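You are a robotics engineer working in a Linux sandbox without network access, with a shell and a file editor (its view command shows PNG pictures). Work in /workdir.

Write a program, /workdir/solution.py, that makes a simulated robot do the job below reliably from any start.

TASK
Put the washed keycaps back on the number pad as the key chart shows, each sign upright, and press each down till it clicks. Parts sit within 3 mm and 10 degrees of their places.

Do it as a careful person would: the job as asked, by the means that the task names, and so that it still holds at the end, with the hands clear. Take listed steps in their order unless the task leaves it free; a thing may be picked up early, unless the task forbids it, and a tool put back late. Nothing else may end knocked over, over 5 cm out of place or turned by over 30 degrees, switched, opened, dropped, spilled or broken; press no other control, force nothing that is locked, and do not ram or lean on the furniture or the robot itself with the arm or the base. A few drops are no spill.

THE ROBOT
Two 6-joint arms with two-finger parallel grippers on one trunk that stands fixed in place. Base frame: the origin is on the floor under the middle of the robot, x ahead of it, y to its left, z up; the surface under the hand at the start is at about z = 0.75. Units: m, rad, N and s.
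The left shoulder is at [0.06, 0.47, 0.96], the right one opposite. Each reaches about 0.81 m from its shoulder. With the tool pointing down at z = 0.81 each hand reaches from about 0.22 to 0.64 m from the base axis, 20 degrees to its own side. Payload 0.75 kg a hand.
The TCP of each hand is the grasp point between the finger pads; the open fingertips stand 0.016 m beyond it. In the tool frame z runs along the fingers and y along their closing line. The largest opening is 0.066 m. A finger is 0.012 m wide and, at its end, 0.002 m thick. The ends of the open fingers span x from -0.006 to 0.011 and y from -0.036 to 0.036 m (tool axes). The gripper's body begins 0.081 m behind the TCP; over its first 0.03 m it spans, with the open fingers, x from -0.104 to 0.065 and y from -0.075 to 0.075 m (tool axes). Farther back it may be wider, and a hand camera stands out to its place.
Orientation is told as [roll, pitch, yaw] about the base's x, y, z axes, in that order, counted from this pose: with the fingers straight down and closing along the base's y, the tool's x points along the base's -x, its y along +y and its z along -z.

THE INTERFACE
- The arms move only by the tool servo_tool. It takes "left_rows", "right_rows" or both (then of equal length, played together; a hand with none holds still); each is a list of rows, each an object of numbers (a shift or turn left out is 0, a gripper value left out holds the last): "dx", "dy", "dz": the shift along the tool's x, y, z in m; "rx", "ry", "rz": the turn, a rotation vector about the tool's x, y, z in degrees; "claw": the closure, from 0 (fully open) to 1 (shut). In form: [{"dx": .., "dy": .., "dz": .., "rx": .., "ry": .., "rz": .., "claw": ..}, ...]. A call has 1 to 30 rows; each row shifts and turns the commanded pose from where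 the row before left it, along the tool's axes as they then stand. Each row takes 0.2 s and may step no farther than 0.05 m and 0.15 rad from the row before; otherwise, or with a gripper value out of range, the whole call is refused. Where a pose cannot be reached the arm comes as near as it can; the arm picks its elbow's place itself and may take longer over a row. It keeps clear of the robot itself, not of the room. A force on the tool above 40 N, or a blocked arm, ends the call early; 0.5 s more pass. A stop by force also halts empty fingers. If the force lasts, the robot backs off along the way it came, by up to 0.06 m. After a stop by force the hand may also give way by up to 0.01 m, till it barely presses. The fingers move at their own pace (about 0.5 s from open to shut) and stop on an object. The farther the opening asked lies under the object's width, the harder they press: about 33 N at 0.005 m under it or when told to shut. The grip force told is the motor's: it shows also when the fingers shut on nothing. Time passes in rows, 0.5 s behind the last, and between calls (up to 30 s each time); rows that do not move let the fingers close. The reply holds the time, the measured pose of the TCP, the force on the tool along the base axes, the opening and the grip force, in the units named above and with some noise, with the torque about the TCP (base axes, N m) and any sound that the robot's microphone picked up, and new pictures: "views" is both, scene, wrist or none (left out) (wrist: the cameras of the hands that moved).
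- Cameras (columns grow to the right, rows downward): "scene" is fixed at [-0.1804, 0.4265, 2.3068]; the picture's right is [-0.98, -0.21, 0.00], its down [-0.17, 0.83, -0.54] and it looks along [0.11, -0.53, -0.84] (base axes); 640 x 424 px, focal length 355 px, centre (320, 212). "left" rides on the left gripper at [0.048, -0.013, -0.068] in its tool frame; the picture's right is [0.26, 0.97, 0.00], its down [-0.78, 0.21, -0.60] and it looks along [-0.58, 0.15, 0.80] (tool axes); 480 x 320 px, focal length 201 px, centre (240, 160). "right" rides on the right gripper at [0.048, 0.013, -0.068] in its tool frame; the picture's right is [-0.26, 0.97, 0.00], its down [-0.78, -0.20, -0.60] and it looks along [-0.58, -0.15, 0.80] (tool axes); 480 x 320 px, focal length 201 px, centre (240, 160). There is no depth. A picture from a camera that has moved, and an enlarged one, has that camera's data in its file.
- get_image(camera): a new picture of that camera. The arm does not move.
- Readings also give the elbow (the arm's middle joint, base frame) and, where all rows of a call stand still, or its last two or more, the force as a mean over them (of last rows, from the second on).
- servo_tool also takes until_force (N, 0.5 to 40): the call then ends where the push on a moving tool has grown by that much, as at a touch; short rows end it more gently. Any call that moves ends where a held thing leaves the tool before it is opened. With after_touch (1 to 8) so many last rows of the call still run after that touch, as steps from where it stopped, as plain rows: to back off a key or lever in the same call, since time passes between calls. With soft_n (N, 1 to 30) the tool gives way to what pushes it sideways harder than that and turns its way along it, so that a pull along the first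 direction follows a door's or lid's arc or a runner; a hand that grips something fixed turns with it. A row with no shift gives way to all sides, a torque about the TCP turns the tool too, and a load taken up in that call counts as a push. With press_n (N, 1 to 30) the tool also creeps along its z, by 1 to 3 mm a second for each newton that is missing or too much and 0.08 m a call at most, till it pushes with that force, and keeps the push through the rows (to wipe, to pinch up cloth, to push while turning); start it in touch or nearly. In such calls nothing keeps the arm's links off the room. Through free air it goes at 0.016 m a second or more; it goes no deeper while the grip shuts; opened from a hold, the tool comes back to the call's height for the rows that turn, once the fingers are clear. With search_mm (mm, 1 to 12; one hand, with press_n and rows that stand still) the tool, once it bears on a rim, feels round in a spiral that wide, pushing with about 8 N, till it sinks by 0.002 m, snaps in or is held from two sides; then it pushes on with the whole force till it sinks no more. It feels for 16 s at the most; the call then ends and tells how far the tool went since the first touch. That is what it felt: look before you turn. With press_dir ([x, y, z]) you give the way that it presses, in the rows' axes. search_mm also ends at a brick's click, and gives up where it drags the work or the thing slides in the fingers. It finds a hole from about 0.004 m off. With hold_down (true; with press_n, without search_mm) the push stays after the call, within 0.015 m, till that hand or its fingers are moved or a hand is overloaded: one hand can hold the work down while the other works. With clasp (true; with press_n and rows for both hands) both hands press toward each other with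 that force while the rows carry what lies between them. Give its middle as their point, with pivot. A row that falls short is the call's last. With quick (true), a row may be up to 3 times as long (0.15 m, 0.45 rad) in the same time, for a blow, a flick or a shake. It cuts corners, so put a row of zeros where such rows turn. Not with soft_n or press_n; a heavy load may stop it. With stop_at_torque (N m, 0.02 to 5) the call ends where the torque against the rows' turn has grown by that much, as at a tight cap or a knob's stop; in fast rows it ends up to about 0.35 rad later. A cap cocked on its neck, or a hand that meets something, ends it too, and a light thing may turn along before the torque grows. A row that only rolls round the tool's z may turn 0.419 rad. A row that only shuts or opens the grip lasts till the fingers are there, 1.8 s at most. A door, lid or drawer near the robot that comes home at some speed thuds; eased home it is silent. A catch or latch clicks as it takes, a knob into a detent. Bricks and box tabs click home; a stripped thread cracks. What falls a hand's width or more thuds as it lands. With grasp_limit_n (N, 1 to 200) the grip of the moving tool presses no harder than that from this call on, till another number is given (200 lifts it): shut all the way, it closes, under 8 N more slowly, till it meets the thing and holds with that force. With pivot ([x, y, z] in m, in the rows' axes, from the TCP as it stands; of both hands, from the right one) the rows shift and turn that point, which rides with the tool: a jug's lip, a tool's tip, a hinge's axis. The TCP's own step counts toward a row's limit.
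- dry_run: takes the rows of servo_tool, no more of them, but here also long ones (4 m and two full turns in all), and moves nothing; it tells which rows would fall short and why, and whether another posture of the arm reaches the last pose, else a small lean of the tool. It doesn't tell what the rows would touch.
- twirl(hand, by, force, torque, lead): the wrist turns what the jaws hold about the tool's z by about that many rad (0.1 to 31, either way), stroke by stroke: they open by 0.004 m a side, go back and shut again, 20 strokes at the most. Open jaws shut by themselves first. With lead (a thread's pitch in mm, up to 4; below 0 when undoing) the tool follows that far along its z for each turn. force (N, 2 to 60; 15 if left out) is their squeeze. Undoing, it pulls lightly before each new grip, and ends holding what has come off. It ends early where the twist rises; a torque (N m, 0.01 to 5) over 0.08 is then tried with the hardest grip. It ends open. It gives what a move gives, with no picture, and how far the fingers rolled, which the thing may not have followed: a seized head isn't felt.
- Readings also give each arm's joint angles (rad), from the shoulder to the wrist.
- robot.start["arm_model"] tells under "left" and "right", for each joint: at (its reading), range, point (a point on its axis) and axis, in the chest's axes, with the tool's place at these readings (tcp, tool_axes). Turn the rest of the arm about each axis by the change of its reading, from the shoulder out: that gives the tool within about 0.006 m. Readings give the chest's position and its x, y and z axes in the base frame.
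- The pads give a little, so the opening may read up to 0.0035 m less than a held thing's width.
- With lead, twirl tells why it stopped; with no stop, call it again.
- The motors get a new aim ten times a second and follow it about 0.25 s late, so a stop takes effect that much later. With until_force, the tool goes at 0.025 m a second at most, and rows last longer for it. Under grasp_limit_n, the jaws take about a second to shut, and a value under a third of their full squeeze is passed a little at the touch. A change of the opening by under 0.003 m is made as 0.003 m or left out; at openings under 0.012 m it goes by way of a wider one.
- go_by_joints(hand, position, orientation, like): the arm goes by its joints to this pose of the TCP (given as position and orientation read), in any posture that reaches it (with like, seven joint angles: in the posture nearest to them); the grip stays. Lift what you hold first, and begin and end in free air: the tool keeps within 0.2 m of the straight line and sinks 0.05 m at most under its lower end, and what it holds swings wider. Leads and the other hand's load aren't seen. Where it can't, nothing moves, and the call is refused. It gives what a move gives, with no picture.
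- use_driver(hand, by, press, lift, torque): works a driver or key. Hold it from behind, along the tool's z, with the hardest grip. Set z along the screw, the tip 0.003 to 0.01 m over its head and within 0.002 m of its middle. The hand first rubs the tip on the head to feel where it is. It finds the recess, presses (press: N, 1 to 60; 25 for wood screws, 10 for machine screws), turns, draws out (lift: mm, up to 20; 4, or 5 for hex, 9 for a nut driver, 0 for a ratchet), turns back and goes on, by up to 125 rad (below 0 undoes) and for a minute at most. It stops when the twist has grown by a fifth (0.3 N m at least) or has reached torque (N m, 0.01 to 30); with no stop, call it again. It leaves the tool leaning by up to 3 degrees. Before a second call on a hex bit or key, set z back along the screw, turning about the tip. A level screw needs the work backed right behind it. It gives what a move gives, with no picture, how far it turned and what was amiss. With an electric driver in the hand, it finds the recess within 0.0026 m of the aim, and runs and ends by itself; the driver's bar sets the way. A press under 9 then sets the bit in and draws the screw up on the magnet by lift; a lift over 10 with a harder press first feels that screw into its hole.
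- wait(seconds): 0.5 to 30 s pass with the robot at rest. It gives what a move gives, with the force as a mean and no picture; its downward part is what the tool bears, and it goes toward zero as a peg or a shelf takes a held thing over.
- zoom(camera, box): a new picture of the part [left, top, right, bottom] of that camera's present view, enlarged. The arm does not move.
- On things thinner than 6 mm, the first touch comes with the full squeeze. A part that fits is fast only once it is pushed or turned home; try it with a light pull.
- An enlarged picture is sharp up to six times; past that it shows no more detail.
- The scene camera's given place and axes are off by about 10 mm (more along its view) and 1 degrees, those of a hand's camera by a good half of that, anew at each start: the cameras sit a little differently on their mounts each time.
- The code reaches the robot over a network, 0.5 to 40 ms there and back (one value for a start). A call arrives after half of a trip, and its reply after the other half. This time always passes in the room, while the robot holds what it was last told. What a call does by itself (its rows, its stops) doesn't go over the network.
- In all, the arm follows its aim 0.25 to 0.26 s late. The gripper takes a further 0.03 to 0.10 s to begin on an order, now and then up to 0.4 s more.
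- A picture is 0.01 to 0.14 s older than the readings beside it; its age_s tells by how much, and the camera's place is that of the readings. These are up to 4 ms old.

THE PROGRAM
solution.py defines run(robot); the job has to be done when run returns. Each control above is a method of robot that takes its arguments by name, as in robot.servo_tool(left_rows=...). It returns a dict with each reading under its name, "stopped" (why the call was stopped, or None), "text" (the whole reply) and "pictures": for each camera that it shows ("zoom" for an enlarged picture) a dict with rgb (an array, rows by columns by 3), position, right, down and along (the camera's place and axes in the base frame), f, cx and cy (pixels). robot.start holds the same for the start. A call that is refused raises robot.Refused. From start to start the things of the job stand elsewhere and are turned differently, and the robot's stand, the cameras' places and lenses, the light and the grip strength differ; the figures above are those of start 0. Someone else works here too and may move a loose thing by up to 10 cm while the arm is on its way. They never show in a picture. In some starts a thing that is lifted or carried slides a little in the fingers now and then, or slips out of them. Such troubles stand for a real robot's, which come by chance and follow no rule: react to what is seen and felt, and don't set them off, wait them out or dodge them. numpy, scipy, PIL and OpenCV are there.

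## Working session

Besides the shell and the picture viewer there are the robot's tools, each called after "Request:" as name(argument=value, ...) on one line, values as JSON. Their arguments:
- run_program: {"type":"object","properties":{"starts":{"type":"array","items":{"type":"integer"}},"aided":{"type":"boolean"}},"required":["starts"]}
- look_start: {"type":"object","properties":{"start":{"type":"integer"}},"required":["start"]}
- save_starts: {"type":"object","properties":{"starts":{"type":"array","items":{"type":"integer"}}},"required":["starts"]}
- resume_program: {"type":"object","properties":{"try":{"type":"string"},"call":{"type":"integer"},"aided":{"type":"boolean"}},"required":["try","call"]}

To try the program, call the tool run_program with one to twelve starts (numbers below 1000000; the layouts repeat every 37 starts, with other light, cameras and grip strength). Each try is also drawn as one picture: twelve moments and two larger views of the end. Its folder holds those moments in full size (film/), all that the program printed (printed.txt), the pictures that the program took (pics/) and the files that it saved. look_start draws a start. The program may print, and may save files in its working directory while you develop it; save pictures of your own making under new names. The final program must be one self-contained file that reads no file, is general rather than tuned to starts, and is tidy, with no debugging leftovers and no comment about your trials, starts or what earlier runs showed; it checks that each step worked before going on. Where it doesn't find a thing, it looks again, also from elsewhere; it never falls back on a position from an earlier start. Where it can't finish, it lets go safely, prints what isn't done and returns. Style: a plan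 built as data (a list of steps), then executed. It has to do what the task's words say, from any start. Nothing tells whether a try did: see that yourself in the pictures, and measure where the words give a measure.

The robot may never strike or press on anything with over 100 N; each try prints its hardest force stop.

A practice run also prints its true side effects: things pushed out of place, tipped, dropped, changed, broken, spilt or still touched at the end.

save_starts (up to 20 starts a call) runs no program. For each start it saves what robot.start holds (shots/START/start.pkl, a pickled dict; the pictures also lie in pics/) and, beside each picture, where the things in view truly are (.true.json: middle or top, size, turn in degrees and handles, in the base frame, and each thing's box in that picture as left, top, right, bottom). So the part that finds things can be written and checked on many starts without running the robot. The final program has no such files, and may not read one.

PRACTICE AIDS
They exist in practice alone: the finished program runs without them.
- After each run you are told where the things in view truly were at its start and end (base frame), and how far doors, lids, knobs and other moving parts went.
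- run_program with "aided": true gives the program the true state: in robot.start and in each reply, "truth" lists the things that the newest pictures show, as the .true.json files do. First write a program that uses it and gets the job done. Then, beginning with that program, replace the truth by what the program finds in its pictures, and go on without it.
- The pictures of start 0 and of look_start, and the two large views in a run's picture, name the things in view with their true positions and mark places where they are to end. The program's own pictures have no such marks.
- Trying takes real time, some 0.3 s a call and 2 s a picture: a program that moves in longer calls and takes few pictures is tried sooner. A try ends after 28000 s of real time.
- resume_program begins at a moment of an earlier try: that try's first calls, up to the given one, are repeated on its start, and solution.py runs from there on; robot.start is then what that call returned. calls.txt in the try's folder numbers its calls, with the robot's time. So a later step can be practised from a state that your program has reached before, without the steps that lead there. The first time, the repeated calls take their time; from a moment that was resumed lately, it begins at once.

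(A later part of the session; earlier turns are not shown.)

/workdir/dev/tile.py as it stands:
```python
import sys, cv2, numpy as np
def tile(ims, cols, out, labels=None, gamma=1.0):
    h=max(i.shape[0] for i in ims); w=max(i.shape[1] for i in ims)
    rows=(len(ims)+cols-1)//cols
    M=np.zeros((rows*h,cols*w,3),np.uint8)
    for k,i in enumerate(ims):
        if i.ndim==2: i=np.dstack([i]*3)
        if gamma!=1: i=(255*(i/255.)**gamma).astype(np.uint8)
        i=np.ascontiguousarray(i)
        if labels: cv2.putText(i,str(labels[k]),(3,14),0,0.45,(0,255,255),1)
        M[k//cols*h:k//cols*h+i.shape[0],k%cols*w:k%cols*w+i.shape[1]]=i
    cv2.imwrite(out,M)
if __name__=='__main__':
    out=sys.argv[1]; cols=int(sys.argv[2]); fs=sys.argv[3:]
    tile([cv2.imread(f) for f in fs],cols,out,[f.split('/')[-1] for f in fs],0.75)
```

Request:
run_program(starts=[115,125,131,135,116,120,128,129,130,139,141,142])

```text
start 115: the program ran to its end; ended at 858 s after 669 calls; force stops 0; side effects: none; picture: runs/020_start115/film.png
truly, at the start (base frame, m): number pad middle [0.499, -0.021, 0.768], turned 78.0 degrees; keycap middle [0.383, 0.252, 0.764], turned 12.0 degrees; keycap middle [0.558, -0.243, 0.764], turned -69.0 degrees; keycap middle [0.343, 0.308, 0.764], turned -71.0 degrees; keycap middle [0.559, 0.316, 0.764], turned -158.0 degrees; keycap middle [0.455, 0.145, 0.764], turned -88.0 degrees; keycap middle [0.471, -0.159, 0.764], turned -84.0 degrees; keycap middle [0.371, 0.138, 0.764], turned -99.0 degrees; long keycap middle [0.552, 0.143, 0.764], turned -107.0 degrees; keycap middle [0.454, 0.316, 0.764], turned -81.0 degrees; keycap middle [0.496, 0.255, 0.764], turned 150.0 degrees; keycap middle [0.454, -0.364, 0.764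], turned -165.0 degrees; keycap middle [0.385, -0.368, 0.764], turned 171.0 degrees; keycap middle [0.562, -0.33, 0.764], turned -105.0 degrees; keycap middle [0.437, -0.256, 0.764], turned 14.0 degrees; long keycap middle [0.317, -0.233, 0.764], turned -107.0 degrees
truly, at the end (base frame, m): number pad middle [0.504, -0.022, 0.768], turned 77.0 degrees; keycap middle [0.436, -0.058, 0.782], turned 77.0 degrees; keycap middle [0.444, -0.026, 0.782], turned 77.0 degrees; keycap middle [0.451, 0.007, 0.782], turned 77.0 degrees; keycap middle [0.459, 0.039, 0.782], turned 78.0 degrees; keycap middle [0.469, -0.065, 0.782], turned 77.0 degrees; keycap middle [0.476, -0.033, 0.782], turned 78.0 degrees; keycap middle [0.483, -0.001, 0.782], turned 77.0 degrees; long keycap middle [0.507, 0.028, 0.782], turned 77.0 degrees; keycap middle [0.501, -0.072, 0.782], turned 77.0 degrees; keycap middle [0.508, -0.04, 0.782], turned 77.0 degrees; keycap middle [0.516, -0.008, 0.782], turned 77.0 degrees; keycap middle [0.533, -0.08, 0.782], turned 77.0 degrees; keycap middle [0.54, -0.048, 0.782], turned 77.0 degrees; keycap middle [0.548, -0.015, 0.782], turned 77.0 degrees; long keycap middle [0.571, 0.013, 0.782], turned 77.0 degrees
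All caps are on their stems and pressed home.

start 125: the program ran to its end; ended at 915 s after 751 calls; force stops 0; side effects: none; picture: runs/020_start125/film.png
truly, at the start (base frame, m): number pad middle [0.51, -0.016, 0.768], turned -125.0 degrees; keycap middle [0.372, 0.228, 0.764], turned -92.0 degrees; keycap middle [0.556, -0.245, 0.764], turned -70.0 degrees; keycap middle [0.304, 0.283, 0.764], turned 2.0 degrees; keycap middle [0.551, 0.313, 0.764], turned -86.0 degrees; keycap middle [0.459, 0.145, 0.764], turned -89.0 degrees; keycap middle [0.497, -0.164, 0.764], turned -19.0 degrees; keycap middle [0.375, 0.14, 0.764], turned -100.0 degrees; long keycap middle [0.556, 0.142, 0.764], turned -108.0 degrees; keycap middle [0.461, 0.316, 0.764], turned -82.0 degrees; keycap middle [0.463, 0.228, 0.764], turned -110.0 degrees; keycap middle [0.461, -0.334, 0.764], turned -99.0 degrees; keycap middle [0.375, -0.335, 0.764], turned -76.0 degrees; keycap middle [0.584, -0.326, 0.764], turned 44.0 degrees; keycap middle [0.465, -0.246, 0.764], turned -75.0 degrees; long keycap middle [0.308, -0.22, 0.764], turned 165.0 degrees
truly, at the end (base frame, m): number pad middle [0.516, -0.015, 0.768], turned -127.0 degrees; keycap middle [0.592, -0.01, 0.782], turned -127.0 degrees; keycap middle [0.533, -0.089, 0.782], turned -127.0 degrees; keycap middle [0.566, 0.01, 0.782], turned -127.0 degrees; keycap middle [0.546, -0.017, 0.782], turned -127.0 degrees; long keycap middle [0.493, -0.06, 0.782], turned -126.0 degrees; keycap middle [0.539, 0.029, 0.782], turned -127.0 degrees; keycap middle [0.52, 0.003, 0.782], turned -126.0 degrees; keycap middle [0.5, -0.024, 0.782], turned -127.0 degrees; keycap middle [0.513, 0.049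, 0.782], turned -127.0 degrees; keycap middle [0.493, 0.023, 0.782], turned -127.0 degrees; keycap middle [0.473, -0.004, 0.782], turned -127.0 degrees; long keycap middle [0.44, -0.02, 0.782], turned -126.0 degrees; long keycap middle [0.476, 0.056, 0.782], turned -127.0 degrees; keycap middle [0.447, 0.016, 0.782], turned -127.0 degrees; blue parts board middle [0.455, -0.01, 0.753], turned -90.0 degrees
Setback: the fingers have lost the pad.
All caps are on their stems and pressed home.

start 131: the program ran to its end; ended at 860 s after 698 calls; force stops 0; side effects: none; picture: runs/020_start131/film.png
truly, at the start (base frame, m): number pad middle [0.511, -0.02, 0.768], turned 65.0 degrees; keycap middle [0.372, 0.228, 0.764], turned -92.0 degrees; keycap middle [0.546, -0.246, 0.764], turned -20.0 degrees; keycap middle [0.309, 0.282, 0.764], turned -10.0 degrees; keycap middle [0.596, 0.297, 0.764], turned 131.0 degrees; keycap middle [0.459, 0.145, 0.764], turned -89.0 degrees; keycap middle [0.516, -0.199, 0.764], turned 95.0 degrees; keycap middle [0.375, 0.14, 0.764], turned -100.0 degrees; long keycap middle [0.556, 0.142, 0.764], turned -108.0 degrees; keycap middle [0.461, 0.316, 0.764], turned -82.0 degrees; keycap middle [0.463, 0.228, 0.764], turned -110.0 degrees; keycap middle [0.488, -0.342, 0.764], turned -127.0 degrees; keycap middle [0.39, -0.353, 0.764], turned -44.0 degrees; keycap middle [0.558, -0.332, 0.764], turned -106.0 degrees; keycap middle [0.465, -0.246, 0.764], turned -75.0 degrees; long keycap middle [0.373, -0.244, 0.764], turned -104.0 degrees
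truly, at the end (base frame, m): number pad middle [0.511, -0.021, 0.768], turned 64.0 degrees; keycap middle [0.437, -0.04, 0.782], turned 64.0 degrees; keycap middle [0.452, -0.011, 0.782], turned 64.0 degrees; keycap middle [0.466, 0.019, 0.782], turned 64.0 degrees; keycap middle [0.481, 0.049, 0.782], turned 64.0 degrees; keycap middle [0.467, -0.055, 0.782], turned 64.0 degrees; keycap middle [0.481, -0.025, 0.782], turned 64.0 degrees; keycap middle [0.496, 0.005, 0.782], turned 64.0 degrees; long keycap middle [0.525, 0.027, 0.782], turned 64.0 degrees; keycap middle [0.496, -0.069, 0.782], turned 64.0 degrees; keycap middle [0.511, -0.04, 0.782], turned 64.0 degrees; keycap middle [0.526, -0.01, 0.782], turned 64.0 degrees; keycap middle [0.526, -0.084, 0.782], turned 64.0 degrees; keycap middle [0.541, -0.054, 0.782], turned 64.0 degrees; keycap middle [0.555, -0.025, 0.782], turned 63.0 degrees; long keycap middle [0.585, -0.002, 0.782], turned 64.0 degrees
All caps are on their stems and pressed home.

start 135: the program ran to its end; ended at 917 s after 712 calls; force stops 0; side effects: none; picture: runs/020_start135/film.png
truly, at the start (base frame, m): number pad middle [0.56, 0.097, 0.768], turned 73.0 degrees; keycap middle [0.422, 0.328, 0.764], turned -92.0 degrees; keycap middle [0.582, -0.131, 0.764], turned 38.0 degrees; keycap middle [0.364, 0.381, 0.764], turned -91.0 degrees; keycap middle [0.639, 0.405, 0.764], turned -71.0 degrees; keycap middle [0.509, 0.245, 0.764], turned -89.0 degrees; keycap middle [0.549, -0.066, 0.764], turned 127.0 degrees; keycap middle [0.425, 0.24, 0.764], turned -100.0 degrees; long keycap middle [0.606, 0.242, 0.764], turned -108.0 degrees; keycap middle [0.506, 0.422, 0.764], turned 51.0 degrees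; keycap middle [0.513, 0.329, 0.764], turned -110.0 degrees; keycap middle [0.511, -0.234, 0.764], turned -99.0 degrees; keycap middle [0.343, -0.198, 0.764], turned 11.0 degrees; keycap middle [0.608, -0.232, 0.764], turned -106.0 degrees; keycap middle [0.515, -0.145, 0.764], turned -75.0 degrees; long keycap middle [0.392, -0.112, 0.764], turned 52.0 degrees
truly, at the end (base frame, m): number pad middle [0.562, 0.096, 0.768], turned 73.0 degrees; keycap middle [0.492, 0.066, 0.782], turned 73.0 degrees; keycap middle [0.501, 0.097, 0.782], turned 73.0 degrees; keycap middle [0.511, 0.129, 0.782], turned 73.0 degrees; keycap middle [0.521, 0.161, 0.782], turned 74.0 degrees; keycap middle [0.523, 0.056, 0.782], turned 73.0 degrees; keycap middle [0.533, 0.088, 0.782], turned 73.0 degrees; keycap middle [0.543, 0.119, 0.782], turned 73.0 degrees; long keycap middle [0.568, 0.146, 0.782], turned 73.0 degrees; keycap middle [0.555, 0.047, 0.782], turned 73.0 degrees; keycap middle [0.565, 0.078, 0.782], turned 73.0 degrees; keycap middle [0.574, 0.11, 0.782], turned 74.0 degrees; keycap middle [0.586, 0.037, 0.782], turned 73.0 degrees; keycap middle [0.596, 0.068, 0.782], turned 73.0 degrees; keycap middle [0.606, 0.1, 0.782], turned 73.0 degrees; long keycap middle [0.631, 0.127, 0.782], turned 73.0 degrees
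All caps are on their stems and pressed home.

start 116: the program ran to its end; ended at 849 s after 698 calls; force stops 0; side effects: none; picture: runs/020_start116/film.png
truly, at the start (base frame, m): number pad middle [0.495, -0.01, 0.768], turned -90.0 degrees; keycap middle [0.372, 0.228, 0.764], turned -92.0 degrees; keycap middle [0.544, -0.241, 0.764], turned -10.0 degrees; keycap middle [0.376, 0.306, 0.764], turned -70.0 degrees; keycap middle [0.573, 0.293, 0.764], turned 25.0 degrees; keycap middle [0.459, 0.145, 0.764], turned -89.0 degrees; keycap middle [0.492, -0.162, 0.764], turned 97.0 degrees; keycap middle [0.375, 0.14, 0.764], turned -100.0 degrees; long keycap middle [0.556, 0.142, 0.764], turned -108.0 degrees; keycap middle [0.461, 0.316, 0.764], turned -82.0 degrees; keycap middle [0.463, 0.229, 0.764], turned -110.0 degrees; keycap middle [0.461, -0.334, 0.764], turned -99.0 degrees; keycap middle [0.375, -0.335, 0.764], turned -76.0 degrees; keycap middle [0.555, -0.289, 0.764], turned -155.0 degrees; keycap middle [0.441, -0.252, 0.764], turned -76.0 degrees; long keycap middle [0.276, -0.188, 0.762], turned 171.0 degrees
truly, at the end (base frame, m): number pad middle [0.501, -0.01, 0.768], turned -93.0 degrees; keycap middle [0.561, 0.037, 0.782], turned -93.0 degrees; keycap middle [0.56, 0.004, 0.782], turned -93.0 degrees; keycap middle [0.558, -0.029, 0.782], turned -93.0 degrees; keycap middle [0.557, -0.062, 0.782], turned -93.0 degrees; keycap middle [0.528, 0.039, 0.782], turned -93.0 degrees; keycap middle [0.527, 0.006, 0.782], turned -93.0 degrees; keycap middle [0.525, -0.027, 0.782], turned -93.0 degrees; long keycap middle [0.507, -0.06, 0.782], turned -93.0 degrees; keycap middle [0.495, 0.04, 0.782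], turned -93.0 degrees; keycap middle [0.494, 0.007, 0.782], turned -93.0 degrees; keycap middle [0.492, -0.026, 0.782], turned -92.0 degrees; keycap middle [0.462, 0.042, 0.782], turned -93.0 degrees; keycap middle [0.461, 0.009, 0.782], turned -92.0 degrees; keycap middle [0.459, -0.024, 0.782], turned -93.0 degrees; long keycap middle [0.441, -0.056, 0.782], turned -92.0 degrees
All caps are on their stems and pressed home.

start 120: the program ran to its end; ended at 879 s after 716 calls; force stops 0; side effects: none; picture: runs/020_start120/film.png
truly, at the start (base frame, m): number pad middle [0.495, -0.06, 0.768], turned -90.0 degrees; keycap middle [0.372, 0.178, 0.764], turned -92.0 degrees; keycap middle [0.556, -0.295, 0.764], turned -70.0 degrees; keycap middle [0.377, 0.256, 0.764], turned -70.0 degrees; keycap middle [0.551, 0.263, 0.764], turned -86.0 degrees; keycap middle [0.459, 0.095, 0.764], turned -89.0 degrees; keycap middle [0.43, -0.168, 0.764], turned 73.0 degrees; keycap middle [0.375, 0.09, 0.764], turned -100.0 degrees; long keycap middle [0.556, 0.092, 0.764], turned -108.0 degrees; keycap middle [0.461, 0.266, 0.764], turned -82.0 degrees; keycap middle [0.48, 0.192, 0.764], turned -40.0 degrees; keycap middle [0.461, -0.384, 0.764], turned -99.0 degrees; keycap middle [0.277, -0.369, 0.762], turned -1.0 degrees; keycap middle [0.558, -0.382, 0.764], turned -106.0 degrees; keycap middle [0.395, -0.275, 0.764], turned 107.0 degrees; long keycap middle [0.328, -0.301, 0.764], turned -125.0 degrees
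truly, at the end (base frame, m): number pad middle [0.495, -0.058, 0.768], turned -90.0 degrees; keycap middle [0.553, -0.009, 0.782], turned -90.0 degrees; keycap middle [0.553, -0.042, 0.782], turned -90.0 degrees; keycap middle [0.553, -0.075, 0.782], turned -91.0 degrees; keycap middle [0.552, -0.108, 0.782], turned -91.0 degrees; keycap middle [0.52, -0.009, 0.782], turned -91.0 degrees; keycap middle [0.52, -0.042, 0.782], turned -91.0 degrees; keycap middle [0.52, -0.075, 0.782], turned -91.0 degrees; long keycap middle [0.503, -0.108, 0.782], turned -90.0 degrees; keycap middle [0.487, -0.009, 0.782], turned -91.0 degrees; keycap middle [0.487, -0.042, 0.782], turned -90.0 degrees; keycap middle [0.487, -0.075, 0.782], turned -90.0 degrees; keycap middle [0.454, -0.008, 0.782], turned -91.0 degrees; keycap middle [0.454, -0.041, 0.782], turned -90.0 degrees; keycap middle [0.454, -0.074, 0.782], turned -91.0 degrees; long keycap middle [0.437, -0.107, 0.782], turned -90.0 degrees
All caps are on their stems and pressed home.

start 128: the program ran to its end; ended at 839 s after 708 calls; force stops 0; side effects: none; picture: runs/020_start128/film.png
truly, at the start (base frame, m): number pad middle [0.445, -0.06, 0.768], turned -90.0 degrees; keycap middle [0.322, 0.178, 0.764], turned -92.0 degrees; keycap middle [0.506, -0.295, 0.764], turned -70.0 degrees; keycap middle [0.327, 0.256, 0.764], turned -70.0 degrees; keycap middle [0.501, 0.263, 0.764], turned -86.0 degrees; keycap middle [0.409, 0.095, 0.764], turned -89.0 degrees; keycap middle [0.373, -0.168, 0.764], turned 176.0 degrees; keycap middle [0.325, 0.09, 0.764], turned -100.0 degrees; long keycap middle [0.506, 0.092, 0.764], turned -108.0 degrees; keycap middle [0.411, 0.266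, 0.764], turned -82.0 degrees; keycap middle [0.413, 0.179, 0.764], turned -110.0 degrees; keycap middle [0.411, -0.384, 0.764], turned -99.0 degrees; keycap middle [0.232, -0.405, 0.763], turned -32.0 degrees; keycap middle [0.544, -0.361, 0.764], turned 25.0 degrees; keycap middle [0.364, -0.295, 0.764], turned 1.0 degrees; long keycap middle [0.28, -0.306, 0.764], turned 122.0 degrees
truly, at the end (base frame, m): number pad middle [0.448, -0.058, 0.768], turned -91.0 degrees; keycap middle [0.507, -0.01, 0.782], turned -91.0 degrees; keycap middle [0.507, -0.043, 0.782], turned -91.0 degrees; keycap middle [0.506, -0.109, 0.782], turned -92.0 degrees; keycap middle [0.474, -0.009, 0.782], turned -91.0 degrees; keycap middle [0.474, -0.042, 0.782], turned -91.0 degrees; keycap middle [0.473, -0.075, 0.782], turned -91.0 degrees; long keycap middle [0.456, -0.108, 0.782], turned -91.0 degrees; keycap middle [0.441, -0.008, 0.782], turned -91.0 degrees; keycap middle [0.441, -0.041, 0.782], turned -91.0 degrees; keycap middle [0.44, -0.074, 0.782], turned -91.0 degrees; keycap middle [0.408, -0.008, 0.782], turned -91.0 degrees; keycap middle [0.408, -0.041, 0.782], turned -91.0 degrees; keycap middle [0.407, -0.074, 0.782], turned -91.0 degrees; long keycap middle [0.39, -0.107, 0.782], turned -91.0 degrees; long keycap middle [0.375, -0.024, 0.782], turned -91.0 degrees
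All caps are on their stems and pressed home.

start 129: the program ran to its end; ended at 856 s after 675 calls; force stops 0; side effects: none; picture: runs/020_start129/film.png
truly, at the start (base frame, m): number pad middle [0.445, -0.06, 0.768], turned -90.0 degrees; keycap middle [0.322, 0.178, 0.764], turned -92.0 degrees; keycap middle [0.506, -0.295, 0.764], turned -70.0 degrees; keycap middle [0.327, 0.256, 0.764], turned -70.0 degrees; keycap middle [0.552, 0.229, 0.764], turned 164.0 degrees; keycap middle [0.409, 0.095, 0.764], turned -89.0 degrees; keycap middle [0.347, -0.163, 0.764], turned 99.0 degrees; keycap middle [0.325, 0.09, 0.764], turned -100.0 degrees; long keycap middle [0.506, 0.092, 0.764], turned -108.0 degrees; keycap middle [0.411, 0.266, 0.764], turned -82.0 degrees; keycap middle [0.413, 0.179, 0.764], turned -110.0 degrees; keycap middle [0.411, -0.384, 0.764], turned -99.0 degrees; keycap middle [0.274, -0.436, 0.764], turned -79.0 degrees; keycap middle [0.536, -0.361, 0.764], turned -73.0 degrees; keycap middle [0.382, -0.297, 0.764], turned 35.0 degrees; long keycap middle [0.232, -0.293, 0.763], turned -157.0 degrees
truly, at the end (base frame, m): number pad middle [0.441, -0.054, 0.768], turned -90.0 degrees; keycap middle [0.5, -0.005, 0.782], turned -90.0 degrees; keycap middle [0.499, -0.038, 0.782], turned -91.0 degrees; keycap middle [0.499, -0.071, 0.782], turned -90.0 degrees; keycap middle [0.499, -0.104, 0.782], turned -90.0 degrees; keycap middle [0.467, -0.004, 0.782], turned -90.0 degrees; keycap middle [0.466, -0.07, 0.782], turned -91.0 degrees; long keycap middle [0.45, -0.103, 0.782], turned -90.0 degrees; keycap middle [0.434, -0.004, 0.782], turned -89.0 degrees; keycap middle [0.433, -0.037,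 0.782], turned -90.0 degrees; keycap middle [0.433, -0.07, 0.782], turned -91.0 degrees; keycap middle [0.401, -0.004, 0.782], turned -90.0 degrees; keycap middle [0.4, -0.037, 0.782], turned -90.0 degrees; keycap middle [0.4, -0.07, 0.782], turned -90.0 degrees; long keycap middle [0.384, -0.103, 0.782], turned -91.0 degrees; long keycap middle [0.368, -0.021, 0.782], turned -90.0 degrees
Setback: cap 8 is not where it was.
All caps are on their stems and pressed home.

start 130: the program ran to its end; ended at 872 s after 728 calls; force stops 0; side effects: none; picture: runs/020_start130/film.png
truly, at the start (base frame, m): number pad middle [0.545, 0.09, 0.768], turned -90.0 degrees; keycap middle [0.422, 0.328, 0.764], turned -92.0 degrees; keycap middle [0.606, -0.145, 0.764], turned -70.0 degrees; keycap middle [0.375, 0.388, 0.764], turned -145.0 degrees; keycap middle [0.601, 0.413, 0.764], turned -86.0 degrees; keycap middle [0.509, 0.245, 0.764], turned -89.0 degrees; keycap middle [0.575, -0.055, 0.764], turned -71.0 degrees; keycap middle [0.425, 0.24, 0.764], turned -100.0 degrees; long keycap middle [0.606, 0.242, 0.764], turned -108.0 degrees; keycap middle [0.511, 0.416, 0.764], turned -82.0 degrees; keycap middle [0.514, 0.328, 0.764], turned -110.0 degrees; keycap middle [0.541, -0.229, 0.764], turned 173.0 degrees; keycap middle [0.331, -0.251, 0.763], turned 93.0 degrees; keycap middle [0.646, -0.212, 0.764], turned 65.0 degrees; keycap middle [0.515, -0.146, 0.764], turned -75.0 degrees; long keycap middle [0.338, -0.14, 0.764], turned 160.0 degrees
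truly, at the end (base frame, m): number pad middle [0.548, 0.09, 0.768], turned -90.0 degrees; keycap middle [0.607, 0.14, 0.782], turned -90.0 degrees; keycap middle [0.606, 0.107, 0.782], turned -89.0 degrees; keycap middle [0.606, 0.074, 0.782], turned -90.0 degrees; keycap middle [0.606, 0.041, 0.782], turned -90.0 degrees; keycap middle [0.574, 0.14, 0.782], turned -90.0 degrees; keycap middle [0.573, 0.107, 0.782], turned -90.0 degrees; keycap middle [0.573, 0.074, 0.782], turned -90.0 degrees; long keycap middle [0.557, 0.041, 0.782], turned -90.0 degrees; keycap middle [0.541, 0.14, 0.782], turned -90.0 degrees; keycap middle [0.54, 0.107, 0.782], turned -90.0 degrees; keycap middle [0.54, 0.074, 0.782], turned -90.0 degrees; keycap middle [0.508, 0.14, 0.782], turned -90.0 degrees; keycap middle [0.507, 0.107, 0.782], turned -90.0 degrees; keycap middle [0.507, 0.074, 0.782], turned -89.0 degrees; long keycap middle [0.491, 0.041, 0.782], turned -90.0 degrees
Setback: cap 8 cannot be made out in the hand.
All caps are on their stems and pressed home.

start 139: the program ran to its end; ended at 829 s after 710 calls; force stops 0; side effects: none; picture: runs/020_start139/film.png
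truly, at the start (base frame, m): number pad middle [0.495, -0.06, 0.768], turned -90.0 degrees; keycap middle [0.408, 0.222, 0.764], turned 150.0 degrees; keycap middle [0.556, -0.295, 0.764], turned -70.0 degrees; keycap middle [0.319, 0.251, 0.764], turned 155.0 degrees; keycap middle [0.632, 0.243, 0.762], turned 9.0 degrees; keycap middle [0.459, 0.095, 0.764], turned -89.0 degrees; keycap middle [0.447, -0.215, 0.764], turned -43.0 degrees; keycap middle [0.375, 0.09, 0.764], turned -100.0 degrees; long keycap middle [0.556, 0.092, 0.764], turned -108.0 degrees; keycap middle [0.461, 0.266, 0.764], turned -82.0 degrees; keycap middle [0.499, 0.193, 0.764], turned -62.0 degrees; keycap middle [0.461, -0.384, 0.764], turned -99.0 degrees; keycap middle [0.375, -0.385, 0.764], turned -76.0 degrees; keycap middle [0.558, -0.382, 0.764], turned -106.0 degrees; keycap middle [0.465, -0.296, 0.764], turned -75.0 degrees; long keycap middle [0.373, -0.294, 0.764], turned -104.0 degrees
truly, at the end (base frame, m): number pad middle [0.494, -0.06, 0.768], turned -89.0 degrees; keycap middle [0.551, -0.01, 0.782], turned -89.0 degrees; keycap middle [0.552, -0.043, 0.782], turned -88.0 degrees; keycap middle [0.552, -0.076, 0.782], turned -90.0 degrees; keycap middle [0.553, -0.109, 0.782], turned -90.0 degrees; keycap middle [0.518, -0.01, 0.782], turned -89.0 degrees; keycap middle [0.519, -0.043, 0.782], turned -89.0 degrees; keycap middle [0.519, -0.076, 0.782], turned -89.0 degrees; long keycap middle [0.503, -0.109, 0.782], turned -89.0 degrees; keycap middle [0.485, -0.01, 0.782], turned -90.0 degrees; keycap middle [0.486, -0.043, 0.782], turned -89.0 degrees; keycap middle [0.486, -0.076, 0.782], turned -89.0 degrees; keycap middle [0.452, -0.011, 0.782], turned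 -89.0 degrees; keycap middle [0.453, -0.044, 0.782], turned -89.0 degrees; keycap middle [0.453, -0.077, 0.782], turned -89.0 degrees; long keycap middle [0.437, -0.11, 0.782], turned -89.0 degrees
Setback: cap 9 is not where it was.
Setback: cap - cannot be made out in the hand.
Setback: cap - is not where it was set down.
All caps are on their stems and pressed home.

start 141: the program ran to its end; ended at 780 s after 660 calls; force stops 0; side effects: none; picture: runs/020_start141/film.png
truly, at the start (base frame, m): number pad middle [0.495, -0.11, 0.768], turned -90.0 degrees; keycap middle [0.372, 0.128, 0.764], turned -92.0 degrees; keycap middle [0.545, -0.329, 0.764], turned 13.0 degrees; keycap middle [0.377, 0.206, 0.764], turned -70.0 degrees; keycap middle [0.551, 0.213, 0.764], turned -86.0 degrees; keycap middle [0.459, 0.045, 0.764], turned -89.0 degrees; keycap middle [0.47, -0.26, 0.764], turned -85.0 degrees; keycap middle [0.375, 0.04, 0.764], turned -100.0 degrees; long keycap middle [0.556, 0.042, 0.764], turned -108.0 degrees; keycap middle [0.461, 0.216, 0.764], turned -82.0 degrees; keycap middle [0.463, 0.128, 0.764], turned -110.0 degrees; keycap middle [0.461, -0.434, 0.764], turned -99.0 degrees; keycap middle [0.279, -0.395, 0.762], turned -73.0 degrees; keycap middle [0.558, -0.432, 0.764], turned -106.0 degrees; keycap middle [0.446, -0.354, 0.764], turned 130.0 degrees; long keycap middle [0.373, -0.344, 0.764], turned -104.0 degrees
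truly, at the end (base frame, m): number pad middle [0.488, -0.102, 0.768], turned -89.0 degrees; keycap middle [0.545, -0.051, 0.782], turned -89.0 degrees; keycap middle [0.546, -0.084, 0.782], turned -90.0 degrees; keycap middle [0.546, -0.117, 0.782], turned -90.0 degrees; keycap middle [0.547, -0.15, 0.782], turned -90.0 degrees; keycap middle [0.512, -0.052, 0.782], turned -89.0 degrees; keycap middle [0.513, -0.085, 0.782], turned -89.0 degrees; keycap middle [0.513, -0.118, 0.782], turned -90.0 degrees; long keycap middle [0.497, -0.151, 0.782], turned -89.0 degrees; keycap middle [0.479, -0.052, 0.782], turned -89.0 degrees; keycap middle [0.48, -0.085, 0.782], turned -89.0 degrees; keycap middle [0.48, -0.118, 0.782], turned -89.0 degrees; keycap middle [0.446, -0.053, 0.782], turned -89.0 degrees; keycap middle [0.447, -0.086, 0.782], turned -89.0 degrees; keycap middle [0.447, -0.119, 0.782], turned -89.0 degrees; long keycap middle [0.431, -0.152, 0.782], turned -89.0 degrees
All caps are on their stems and pressed home.

start 142: the program ran to its end; ended at 847 s after 709 calls; force stops 0; side effects: none; picture: runs/020_start142/film.png
truly, at the start (base frame, m): number pad middle [0.495, 0.04, 0.768], turned -90.0 degrees; keycap middle [0.372, 0.278, 0.764], turned -92.0 degrees; keycap middle [0.556, -0.195, 0.764], turned -70.0 degrees; keycap middle [0.377, 0.356, 0.764], turned -70.0 degrees; keycap middle [0.632, 0.315, 0.762], turned 30.0 degrees; keycap middle [0.474, 0.194, 0.764], turned -96.0 degrees; keycap middle [0.482, -0.073, 0.764], turned 45.0 degrees; keycap middle [0.375, 0.19, 0.764], turned -100.0 degrees; long keycap middle [0.556, 0.192, 0.764], turned -108.0 degrees; keycap middle [0.461, 0.366, 0.764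], turned -82.0 degrees; keycap middle [0.463, 0.278, 0.764], turned -110.0 degrees; keycap middle [0.465, -0.313, 0.764], turned 49.0 degrees; keycap middle [0.32, -0.336, 0.764], turned 8.0 degrees; keycap middle [0.558, -0.282, 0.764], turned -106.0 degrees; keycap middle [0.402, -0.192, 0.764], turned -97.0 degrees; long keycap middle [0.314, -0.194, 0.764], turned -59.0 degrees
truly, at the end (base frame, m): number pad middle [0.499, 0.039, 0.768], turned -91.0 degrees; keycap middle [0.557, 0.088, 0.782], turned -91.0 degrees; keycap middle [0.557, 0.055, 0.782], turned -90.0 degrees; keycap middle [0.557, 0.022, 0.782], turned -90.0 degrees; keycap middle [0.556, -0.011, 0.782], turned -91.0 degrees; keycap middle [0.524, 0.089, 0.782], turned -91.0 degrees; keycap middle [0.524, 0.056, 0.782], turned -90.0 degrees; keycap middle [0.524, 0.023, 0.782], turned -91.0 degrees; long keycap middle [0.507, -0.01, 0.782], turned -91.0 degrees; keycap middle [0.491, 0.089, 0.782], turned -90.0 degrees; keycap middle [0.491, 0.056, 0.782], turned -90.0 degrees; keycap middle [0.491, 0.023, 0.782], turned -90.0 degrees; keycap middle [0.458, 0.089, 0.782], turned -90.0 degrees; keycap middle [0.458, 0.056, 0.782], turned -90.0 degrees; keycap middle [0.458, 0.023, 0.782], turned -90.0 degrees; long keycap middle [0.441, -0.01, 0.782], turned -90.0 degrees
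All caps are on their stems and pressed home.
```

```bash
cd /workdir
mkdir -p dev/src_020; cp src/*.py dev/src_020/; cat dev/ends.py; ls runs/020_start130 runs/020_start130/pics | head -20; head -5 runs/020_start130/calls.txt | cut -c1-250
```

```text
import sys,glob,cv2,numpy as np
sys.path.insert(0,'/workdir/dev')
from tile import tile
run=sys.argv[1]; ims=[];names=[]
for d in sorted(glob.glob(f'/workdir/runs/{run}_start*'),key=lambda d:int(d.split('start')[1])):
    fs=sorted(glob.glob(d+'/pics/*.png'),key=lambda f:int(f.split('/')[-1].split('_')[0]))
    f=[f for f in fs if 'zoom' not in f][-1]
    ims.append(cv2.imread(f)); names.append(d.split('_')[-1])
tile(ims,3,'/workdir/view/a.png',names,.8)
runs/020_start130:
calls.txt
film
film.png
pics
printed.txt
solution.py

runs/020_start130/pics:
000_left.json
000_left.png
000_right.json
000_right.png
000_scene.json
000_scene.png
003_right.json
003_right.png
006_right.json
006_right.png
008_right.json
1 2.1 s servo_tool
2 4.8 s servo_tool
3 4.8 s get_image
4 6.8 s servo_tool
5 6.8 s get_image
```

```bash
cd /workdir; python3 dev/ends.py 020
```

```text
(no output)
```

View /workdir/view/a.png

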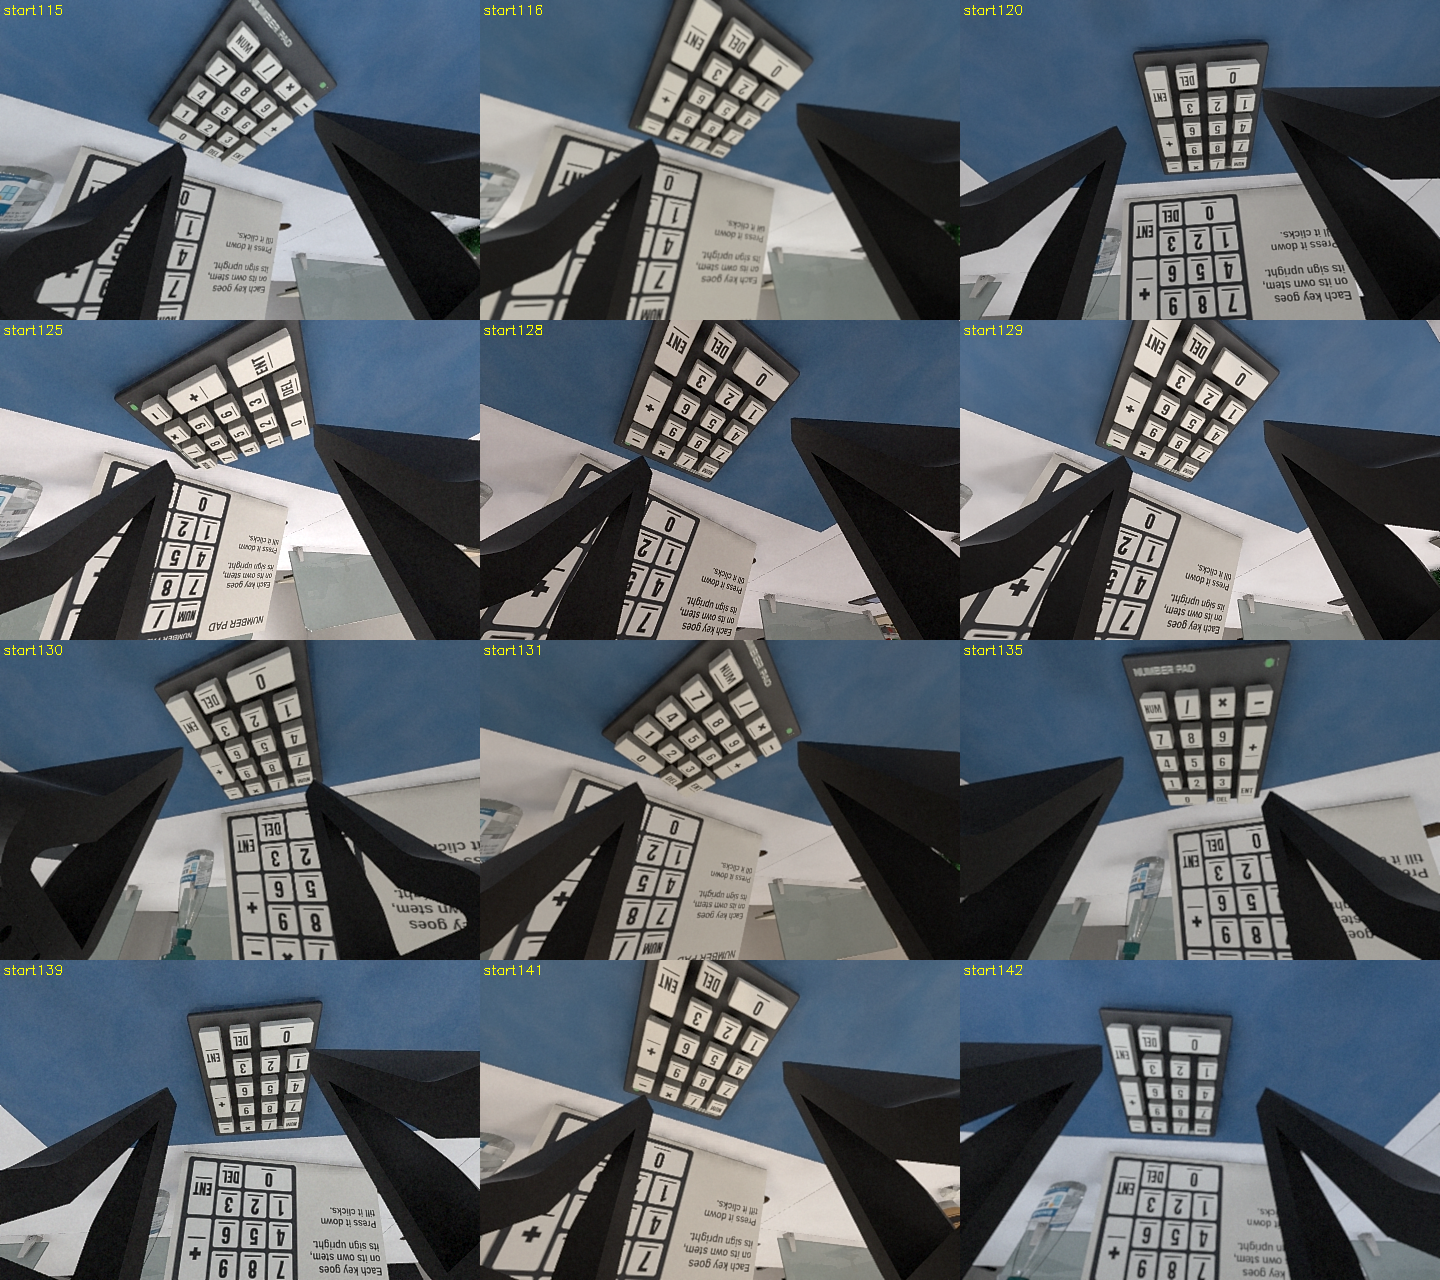

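```bash
cd /workdir; cat > dev/zs.py <<'E'
import sys,glob,cv2,numpy as np
sys.path.insert(0,'/workdir/dev')
from tile import tile
# zs.py RUN start lo hi [cols] [scale] [kind] : pictures by call number
run,s,lo,hi=sys.argv[1],sys.argv[2],int(sys.argv[3]),int(sys.argv[4]); cols=int(sys.argv[5]) if len(sys.argv)>5 else 4
sc=float(sys.argv[6]) if len(sys.argv)>6 else .75; kind=sys.argv[7] if len(sys.argv)>7 else ''
fs=sorted(glob.glob(f'/workdir/runs/{run}_start{s}/pics/*{kind}.png'),key=lambda f:int(f.split('/')[-1].split('_')[0]))
fs=[f for f in fs if lo<=int(f.split('/')[-1].split('_')[0])<=hi]
ims=[]
for f in fs:
    im=cv2.resize(cv2.imread(f),(int(480*sc),int(320*sc)),interpolation=cv2.INTER_AREA); cv2.putText(im,f.split('/')[-1][:-4],(2,12),0,.4,(0,255,255),1); ims.append(im)
while len(ims)%cols: ims.append(ims[0]*0)
cv2.imwrite('/workdir/view/a.png',np.vstack([np.hstack(ims[i:i+cols]) for i in range(0,len(ims),cols)])); print(len(fs))
E
python3 - <<'E'
for s in (125,129,130,139):
    L=[l.split() for l in open(f'runs/020_start{s}/calls.txt')]
    print(s,''.join({'servo_tool':'.','get_image':'G','zoom':'z','go_by_joints':'J'}[l[3]]+(f'\n{l[0]} ' if int(l[0])%100==0 else '') for l in L))
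E
```

```text
125 ..G.G.G.G..G.G.G.G..G..Gzzzzzzzz.Gzz..Gzzzz.Gz.Gzzzz.G..Gzzzz..z.z....z.....z.z.z....z.....z.z.z....
100 .z.....z.z.z....z.....z.Gzz.G.G.....G....G.Gzz.z.z....z.....z.Gzz.G.G...G.G.G.G....G.z.z....Gz.zG.G.
200 G.....z.z....Gz.zG.G.G......z.z....Gz.zG.G.G.....z.z....Gz.zG.G.G......z.z....Gz.zG.G.G.......z.z...
300 .Gz.zG.G.G.....z.z....Gz.zG.G.G.G......z.z....Gz.zG.G.G......z.z....z.....z...z.z....Gz.zG.G.G.G....
400 ..z.z....z.....z...z.z....Gz.zG.G.G......z.z....z.....z...z.z....Gz.zG.G.G.G.G......z.z....z.....z..
500 .z.z....Gz.zG.G.G......z.z....z.....z..z.z.....Gz.zG.G.G.......z.z....z.....z...z.z....Gz.zG.G.G....
600 ..z.z....z.....z...z.z....Gz.zG.G.G......z.z....z.....z...z.z....Gz.zG.G.G......z.z....z.....z...z.z
700 ....Gz.zG.G.G.....Gzzz.G.G...G.G.G.G.G....G.Gzzzzz.
129 ..G.G.G.G..G.G.G.G..G..Gzzzzzzzzzzzzz.Gzzzz..Gzzzzz.G.z.G.Gzzz.z.z....z.....z.Gzz.G.G...G.G.G....G.z
100 .z.....Gz.zG.G.G.....z.z....z.....z.z.z....Gz.zG.G.G.....z.z....Gz.zG.G.G......z.z....Gz.zG.G.G.....
200 z.z....Gz.zG.G.G......z.z....Gz.zG.G.G......z.z....Gz.zG.G.G.....z.z.....Gz.zG.G.G......z.z....z....
300 .z...z.z.....Gz.zG.G.G......z.z....z.....z...z.z....Gz.zG.G.G.......z.z....z.....z...z.z....Gz.zG.G.
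400 G.G.......z.z....z.....z...z.z....Gz.zG.G.G.......z.z....z.....z...z.z....Gz.zG.G.G......z.z....z...
500 ..z...z.z....Gz.zG.G.G......z.z....z.....z....z.z.....Gz.zG.G.G......z.z....z.....z...z.z....Gz.zG.G
600 .G......z.z....z.....z..z.z....Gz.zG.G.G.....Gzzzz.G.G...G.G.G....G.Gzzzzz.
130 ..G.G.G.G..G.G.G.G.G.G..G..Gzzzzzzzz.Gzzz..Gzzzzzz.G.Gz.G..Gzzzz.G..G.G..Gzzzz.Gzzzzzz.Gzz.Gzzz.Gzzz
100 z.Gz.z.z....z.....z.z.z.....z.....z.z.z....z.....z.Gz.G.G...G.G.G.G....G.z.z....Gz.zG.G.G.....z.z...
200 .Gz.zG.G.G.....z.z....Gz.zG.G.G......z.z.....Gz.zG.G.G.....z.z....Gz.zG.G.G.....z.z....Gz.zG.G.G....
300 .z.z.....Gz.zG.G.G.....z.z....Gz.zG.G.G......z.z....Gz.zG.G.G.......z.z....z.....z...z.z.....Gz.zG.G
400 .G......z.z....z.....z...z.z.....Gz.zG.G.G.......z.z.....z......z..G.Gz.z.z....Gz.zG.G.G.G......z.z.
500 ...z.....z...z.z....Gz.zG.G.G.G......z.z....z.....z...z.z....Gz.zG.G.G.....z.z.....z.....z...z.z....
600 Gz.zG.G.G.G.......z.z....z.....z...z.z.....Gz.zG.G.G......z.z.....z.....z..z.z....Gz.zG.G.G.....Gzzz
700 zz.G.G...G.G.G.G....G.Gzzzz.
139 ..G.G.G.G..G.G.G.G..G..Gzzzzzzzzz.Gzzzz..Gzzzzzz.Gz.G.G..Gzz..z.z....z.....z.z.z....z.....z.Gzz.G.G.
100 ..G.G.G.G....G.z.z....Gz.zG.G.G.....z.z....Gz.zG.G.G.G......z.z.....Gz.zG.G.G.G......z.z....Gz.zG.G.
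200 G......z.z....Gz.zG.G.G......z.z....Gz.zG.G.G.....z.z....Gz.zG.G.G.G.G.....z.z....Gz.zG.G.G......z.z
300 ....z.....z...z.z....G.Gz.z.z.....Gz.zG.G.G......z.z....z.....z..z.z....Gz.zG.G.G.......z.z....z....
400 .z..z.z....Gz.zG.G.G.......z.z.....z.....z...z.z.....Gz.zG.G.G......z.z....z.....z...z.z.....Gz.zG.G
500 .G......z.z....z.....z...z.z....Gz.zG.G.G......z.z....z.....z..z.z....Gz.zG.G.G.......z.z....z.....z
600 ...z.z.....Gz.zG.G.G......z.z.....z......z..G.G.z.z....Gz.zG.G.G.....Gzzzzzz.Gz.G.G...G.G.G.G....G.G
700 zzzzzz.Gz.
```

```bash
cd /workdir; python3 dev/zs.py 020 130 448 480 4; cp view/a.png view/b.png;  python3 dev/zs.py 020 139 628 658 4; cp view/a.png view/c.png; python3 dev/zs.py 020 125 122 175 4;  python3 -c "
import cv2,numpy as np
a=[cv2.imread(f'view/{x}.png') for x in 'bc']; cv2.imwrite('view/b.png',np.vstack(a))"
```

```text
8
7
17
```

View /workdir/view/b.png

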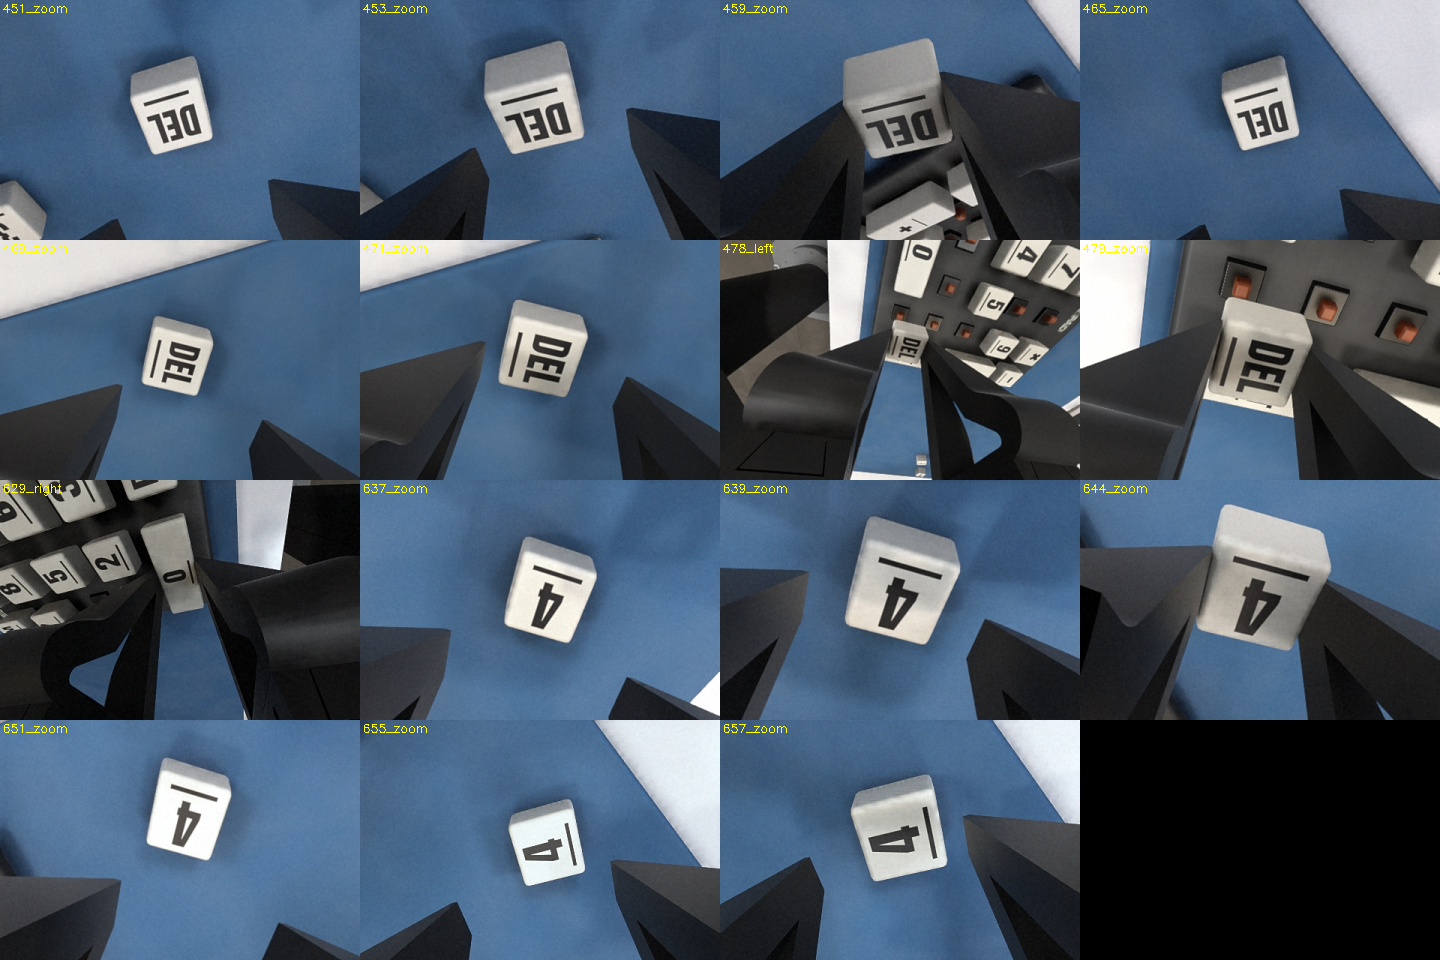

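View /workdir/view/a.png

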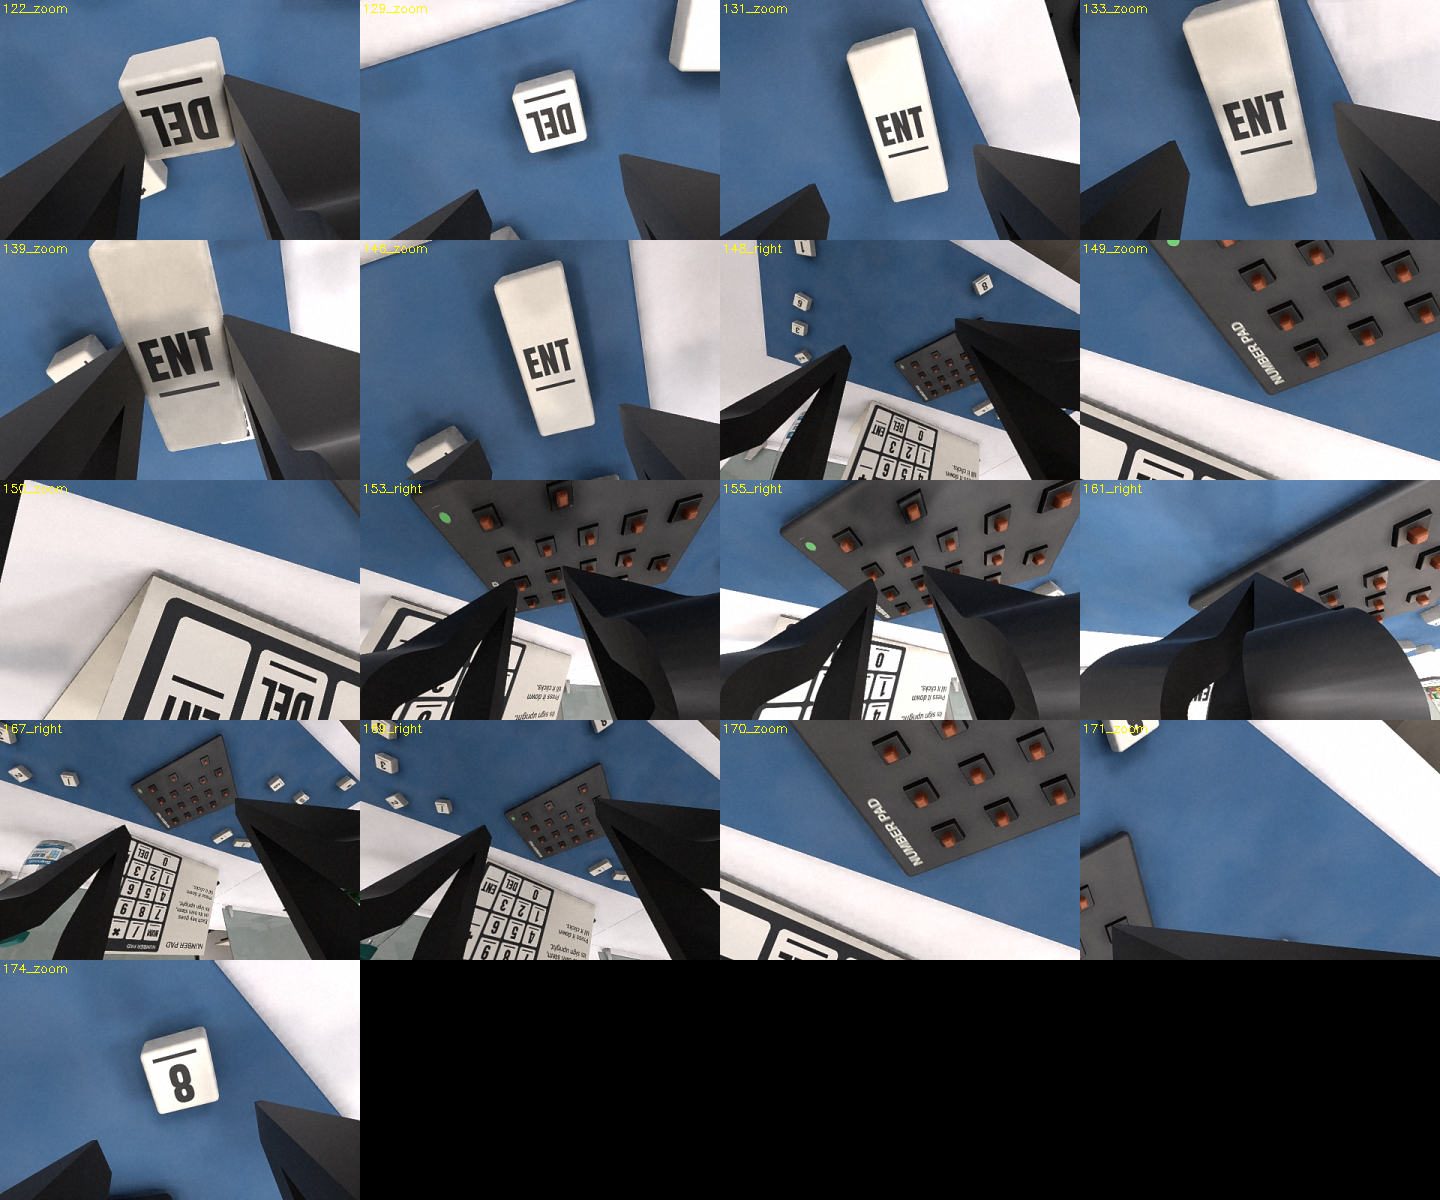

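```bash
cd /workdir; python3 - <<'E'
s=open('dev/zs.py').read()
s=s.replace("""fs=[f for f in fs if lo<=int(f.split('/')[-1].split('_')[0])<=hi]""","""fs=fs[3:]; ids=[int(l.split()[0]) for l in open(f'/workdir/runs/{run}_start{s}/calls.txt') if l.split()[3] in('zoom','get_image')]
assert len(ids)==len(fs),(len(ids),len(fs)); nm=dict(zip(fs,ids)); fs=[f for f in fs if lo<=nm[f]<=hi]""").replace("f.split('/')[-1][:-4],(2,12)","f'{s}:{nm[f]} '+f.split('/')[-1][:-4],(2,12)")
open('dev/zs.py','w').write(s)
E
python3 dev/zs.py 020 130 448 476 4; cp view/a.png view/b.png;  python3 dev/zs.py 020 139 628 653 4; cp view/a.png view/c.png; python3 -c "
import cv2,numpy as np
a=[cv2.imread(f'view/{x}.png') for x in 'bc']; cv2.imwrite('view/b.png',np.vstack(a))"
```

```text
9
7
```

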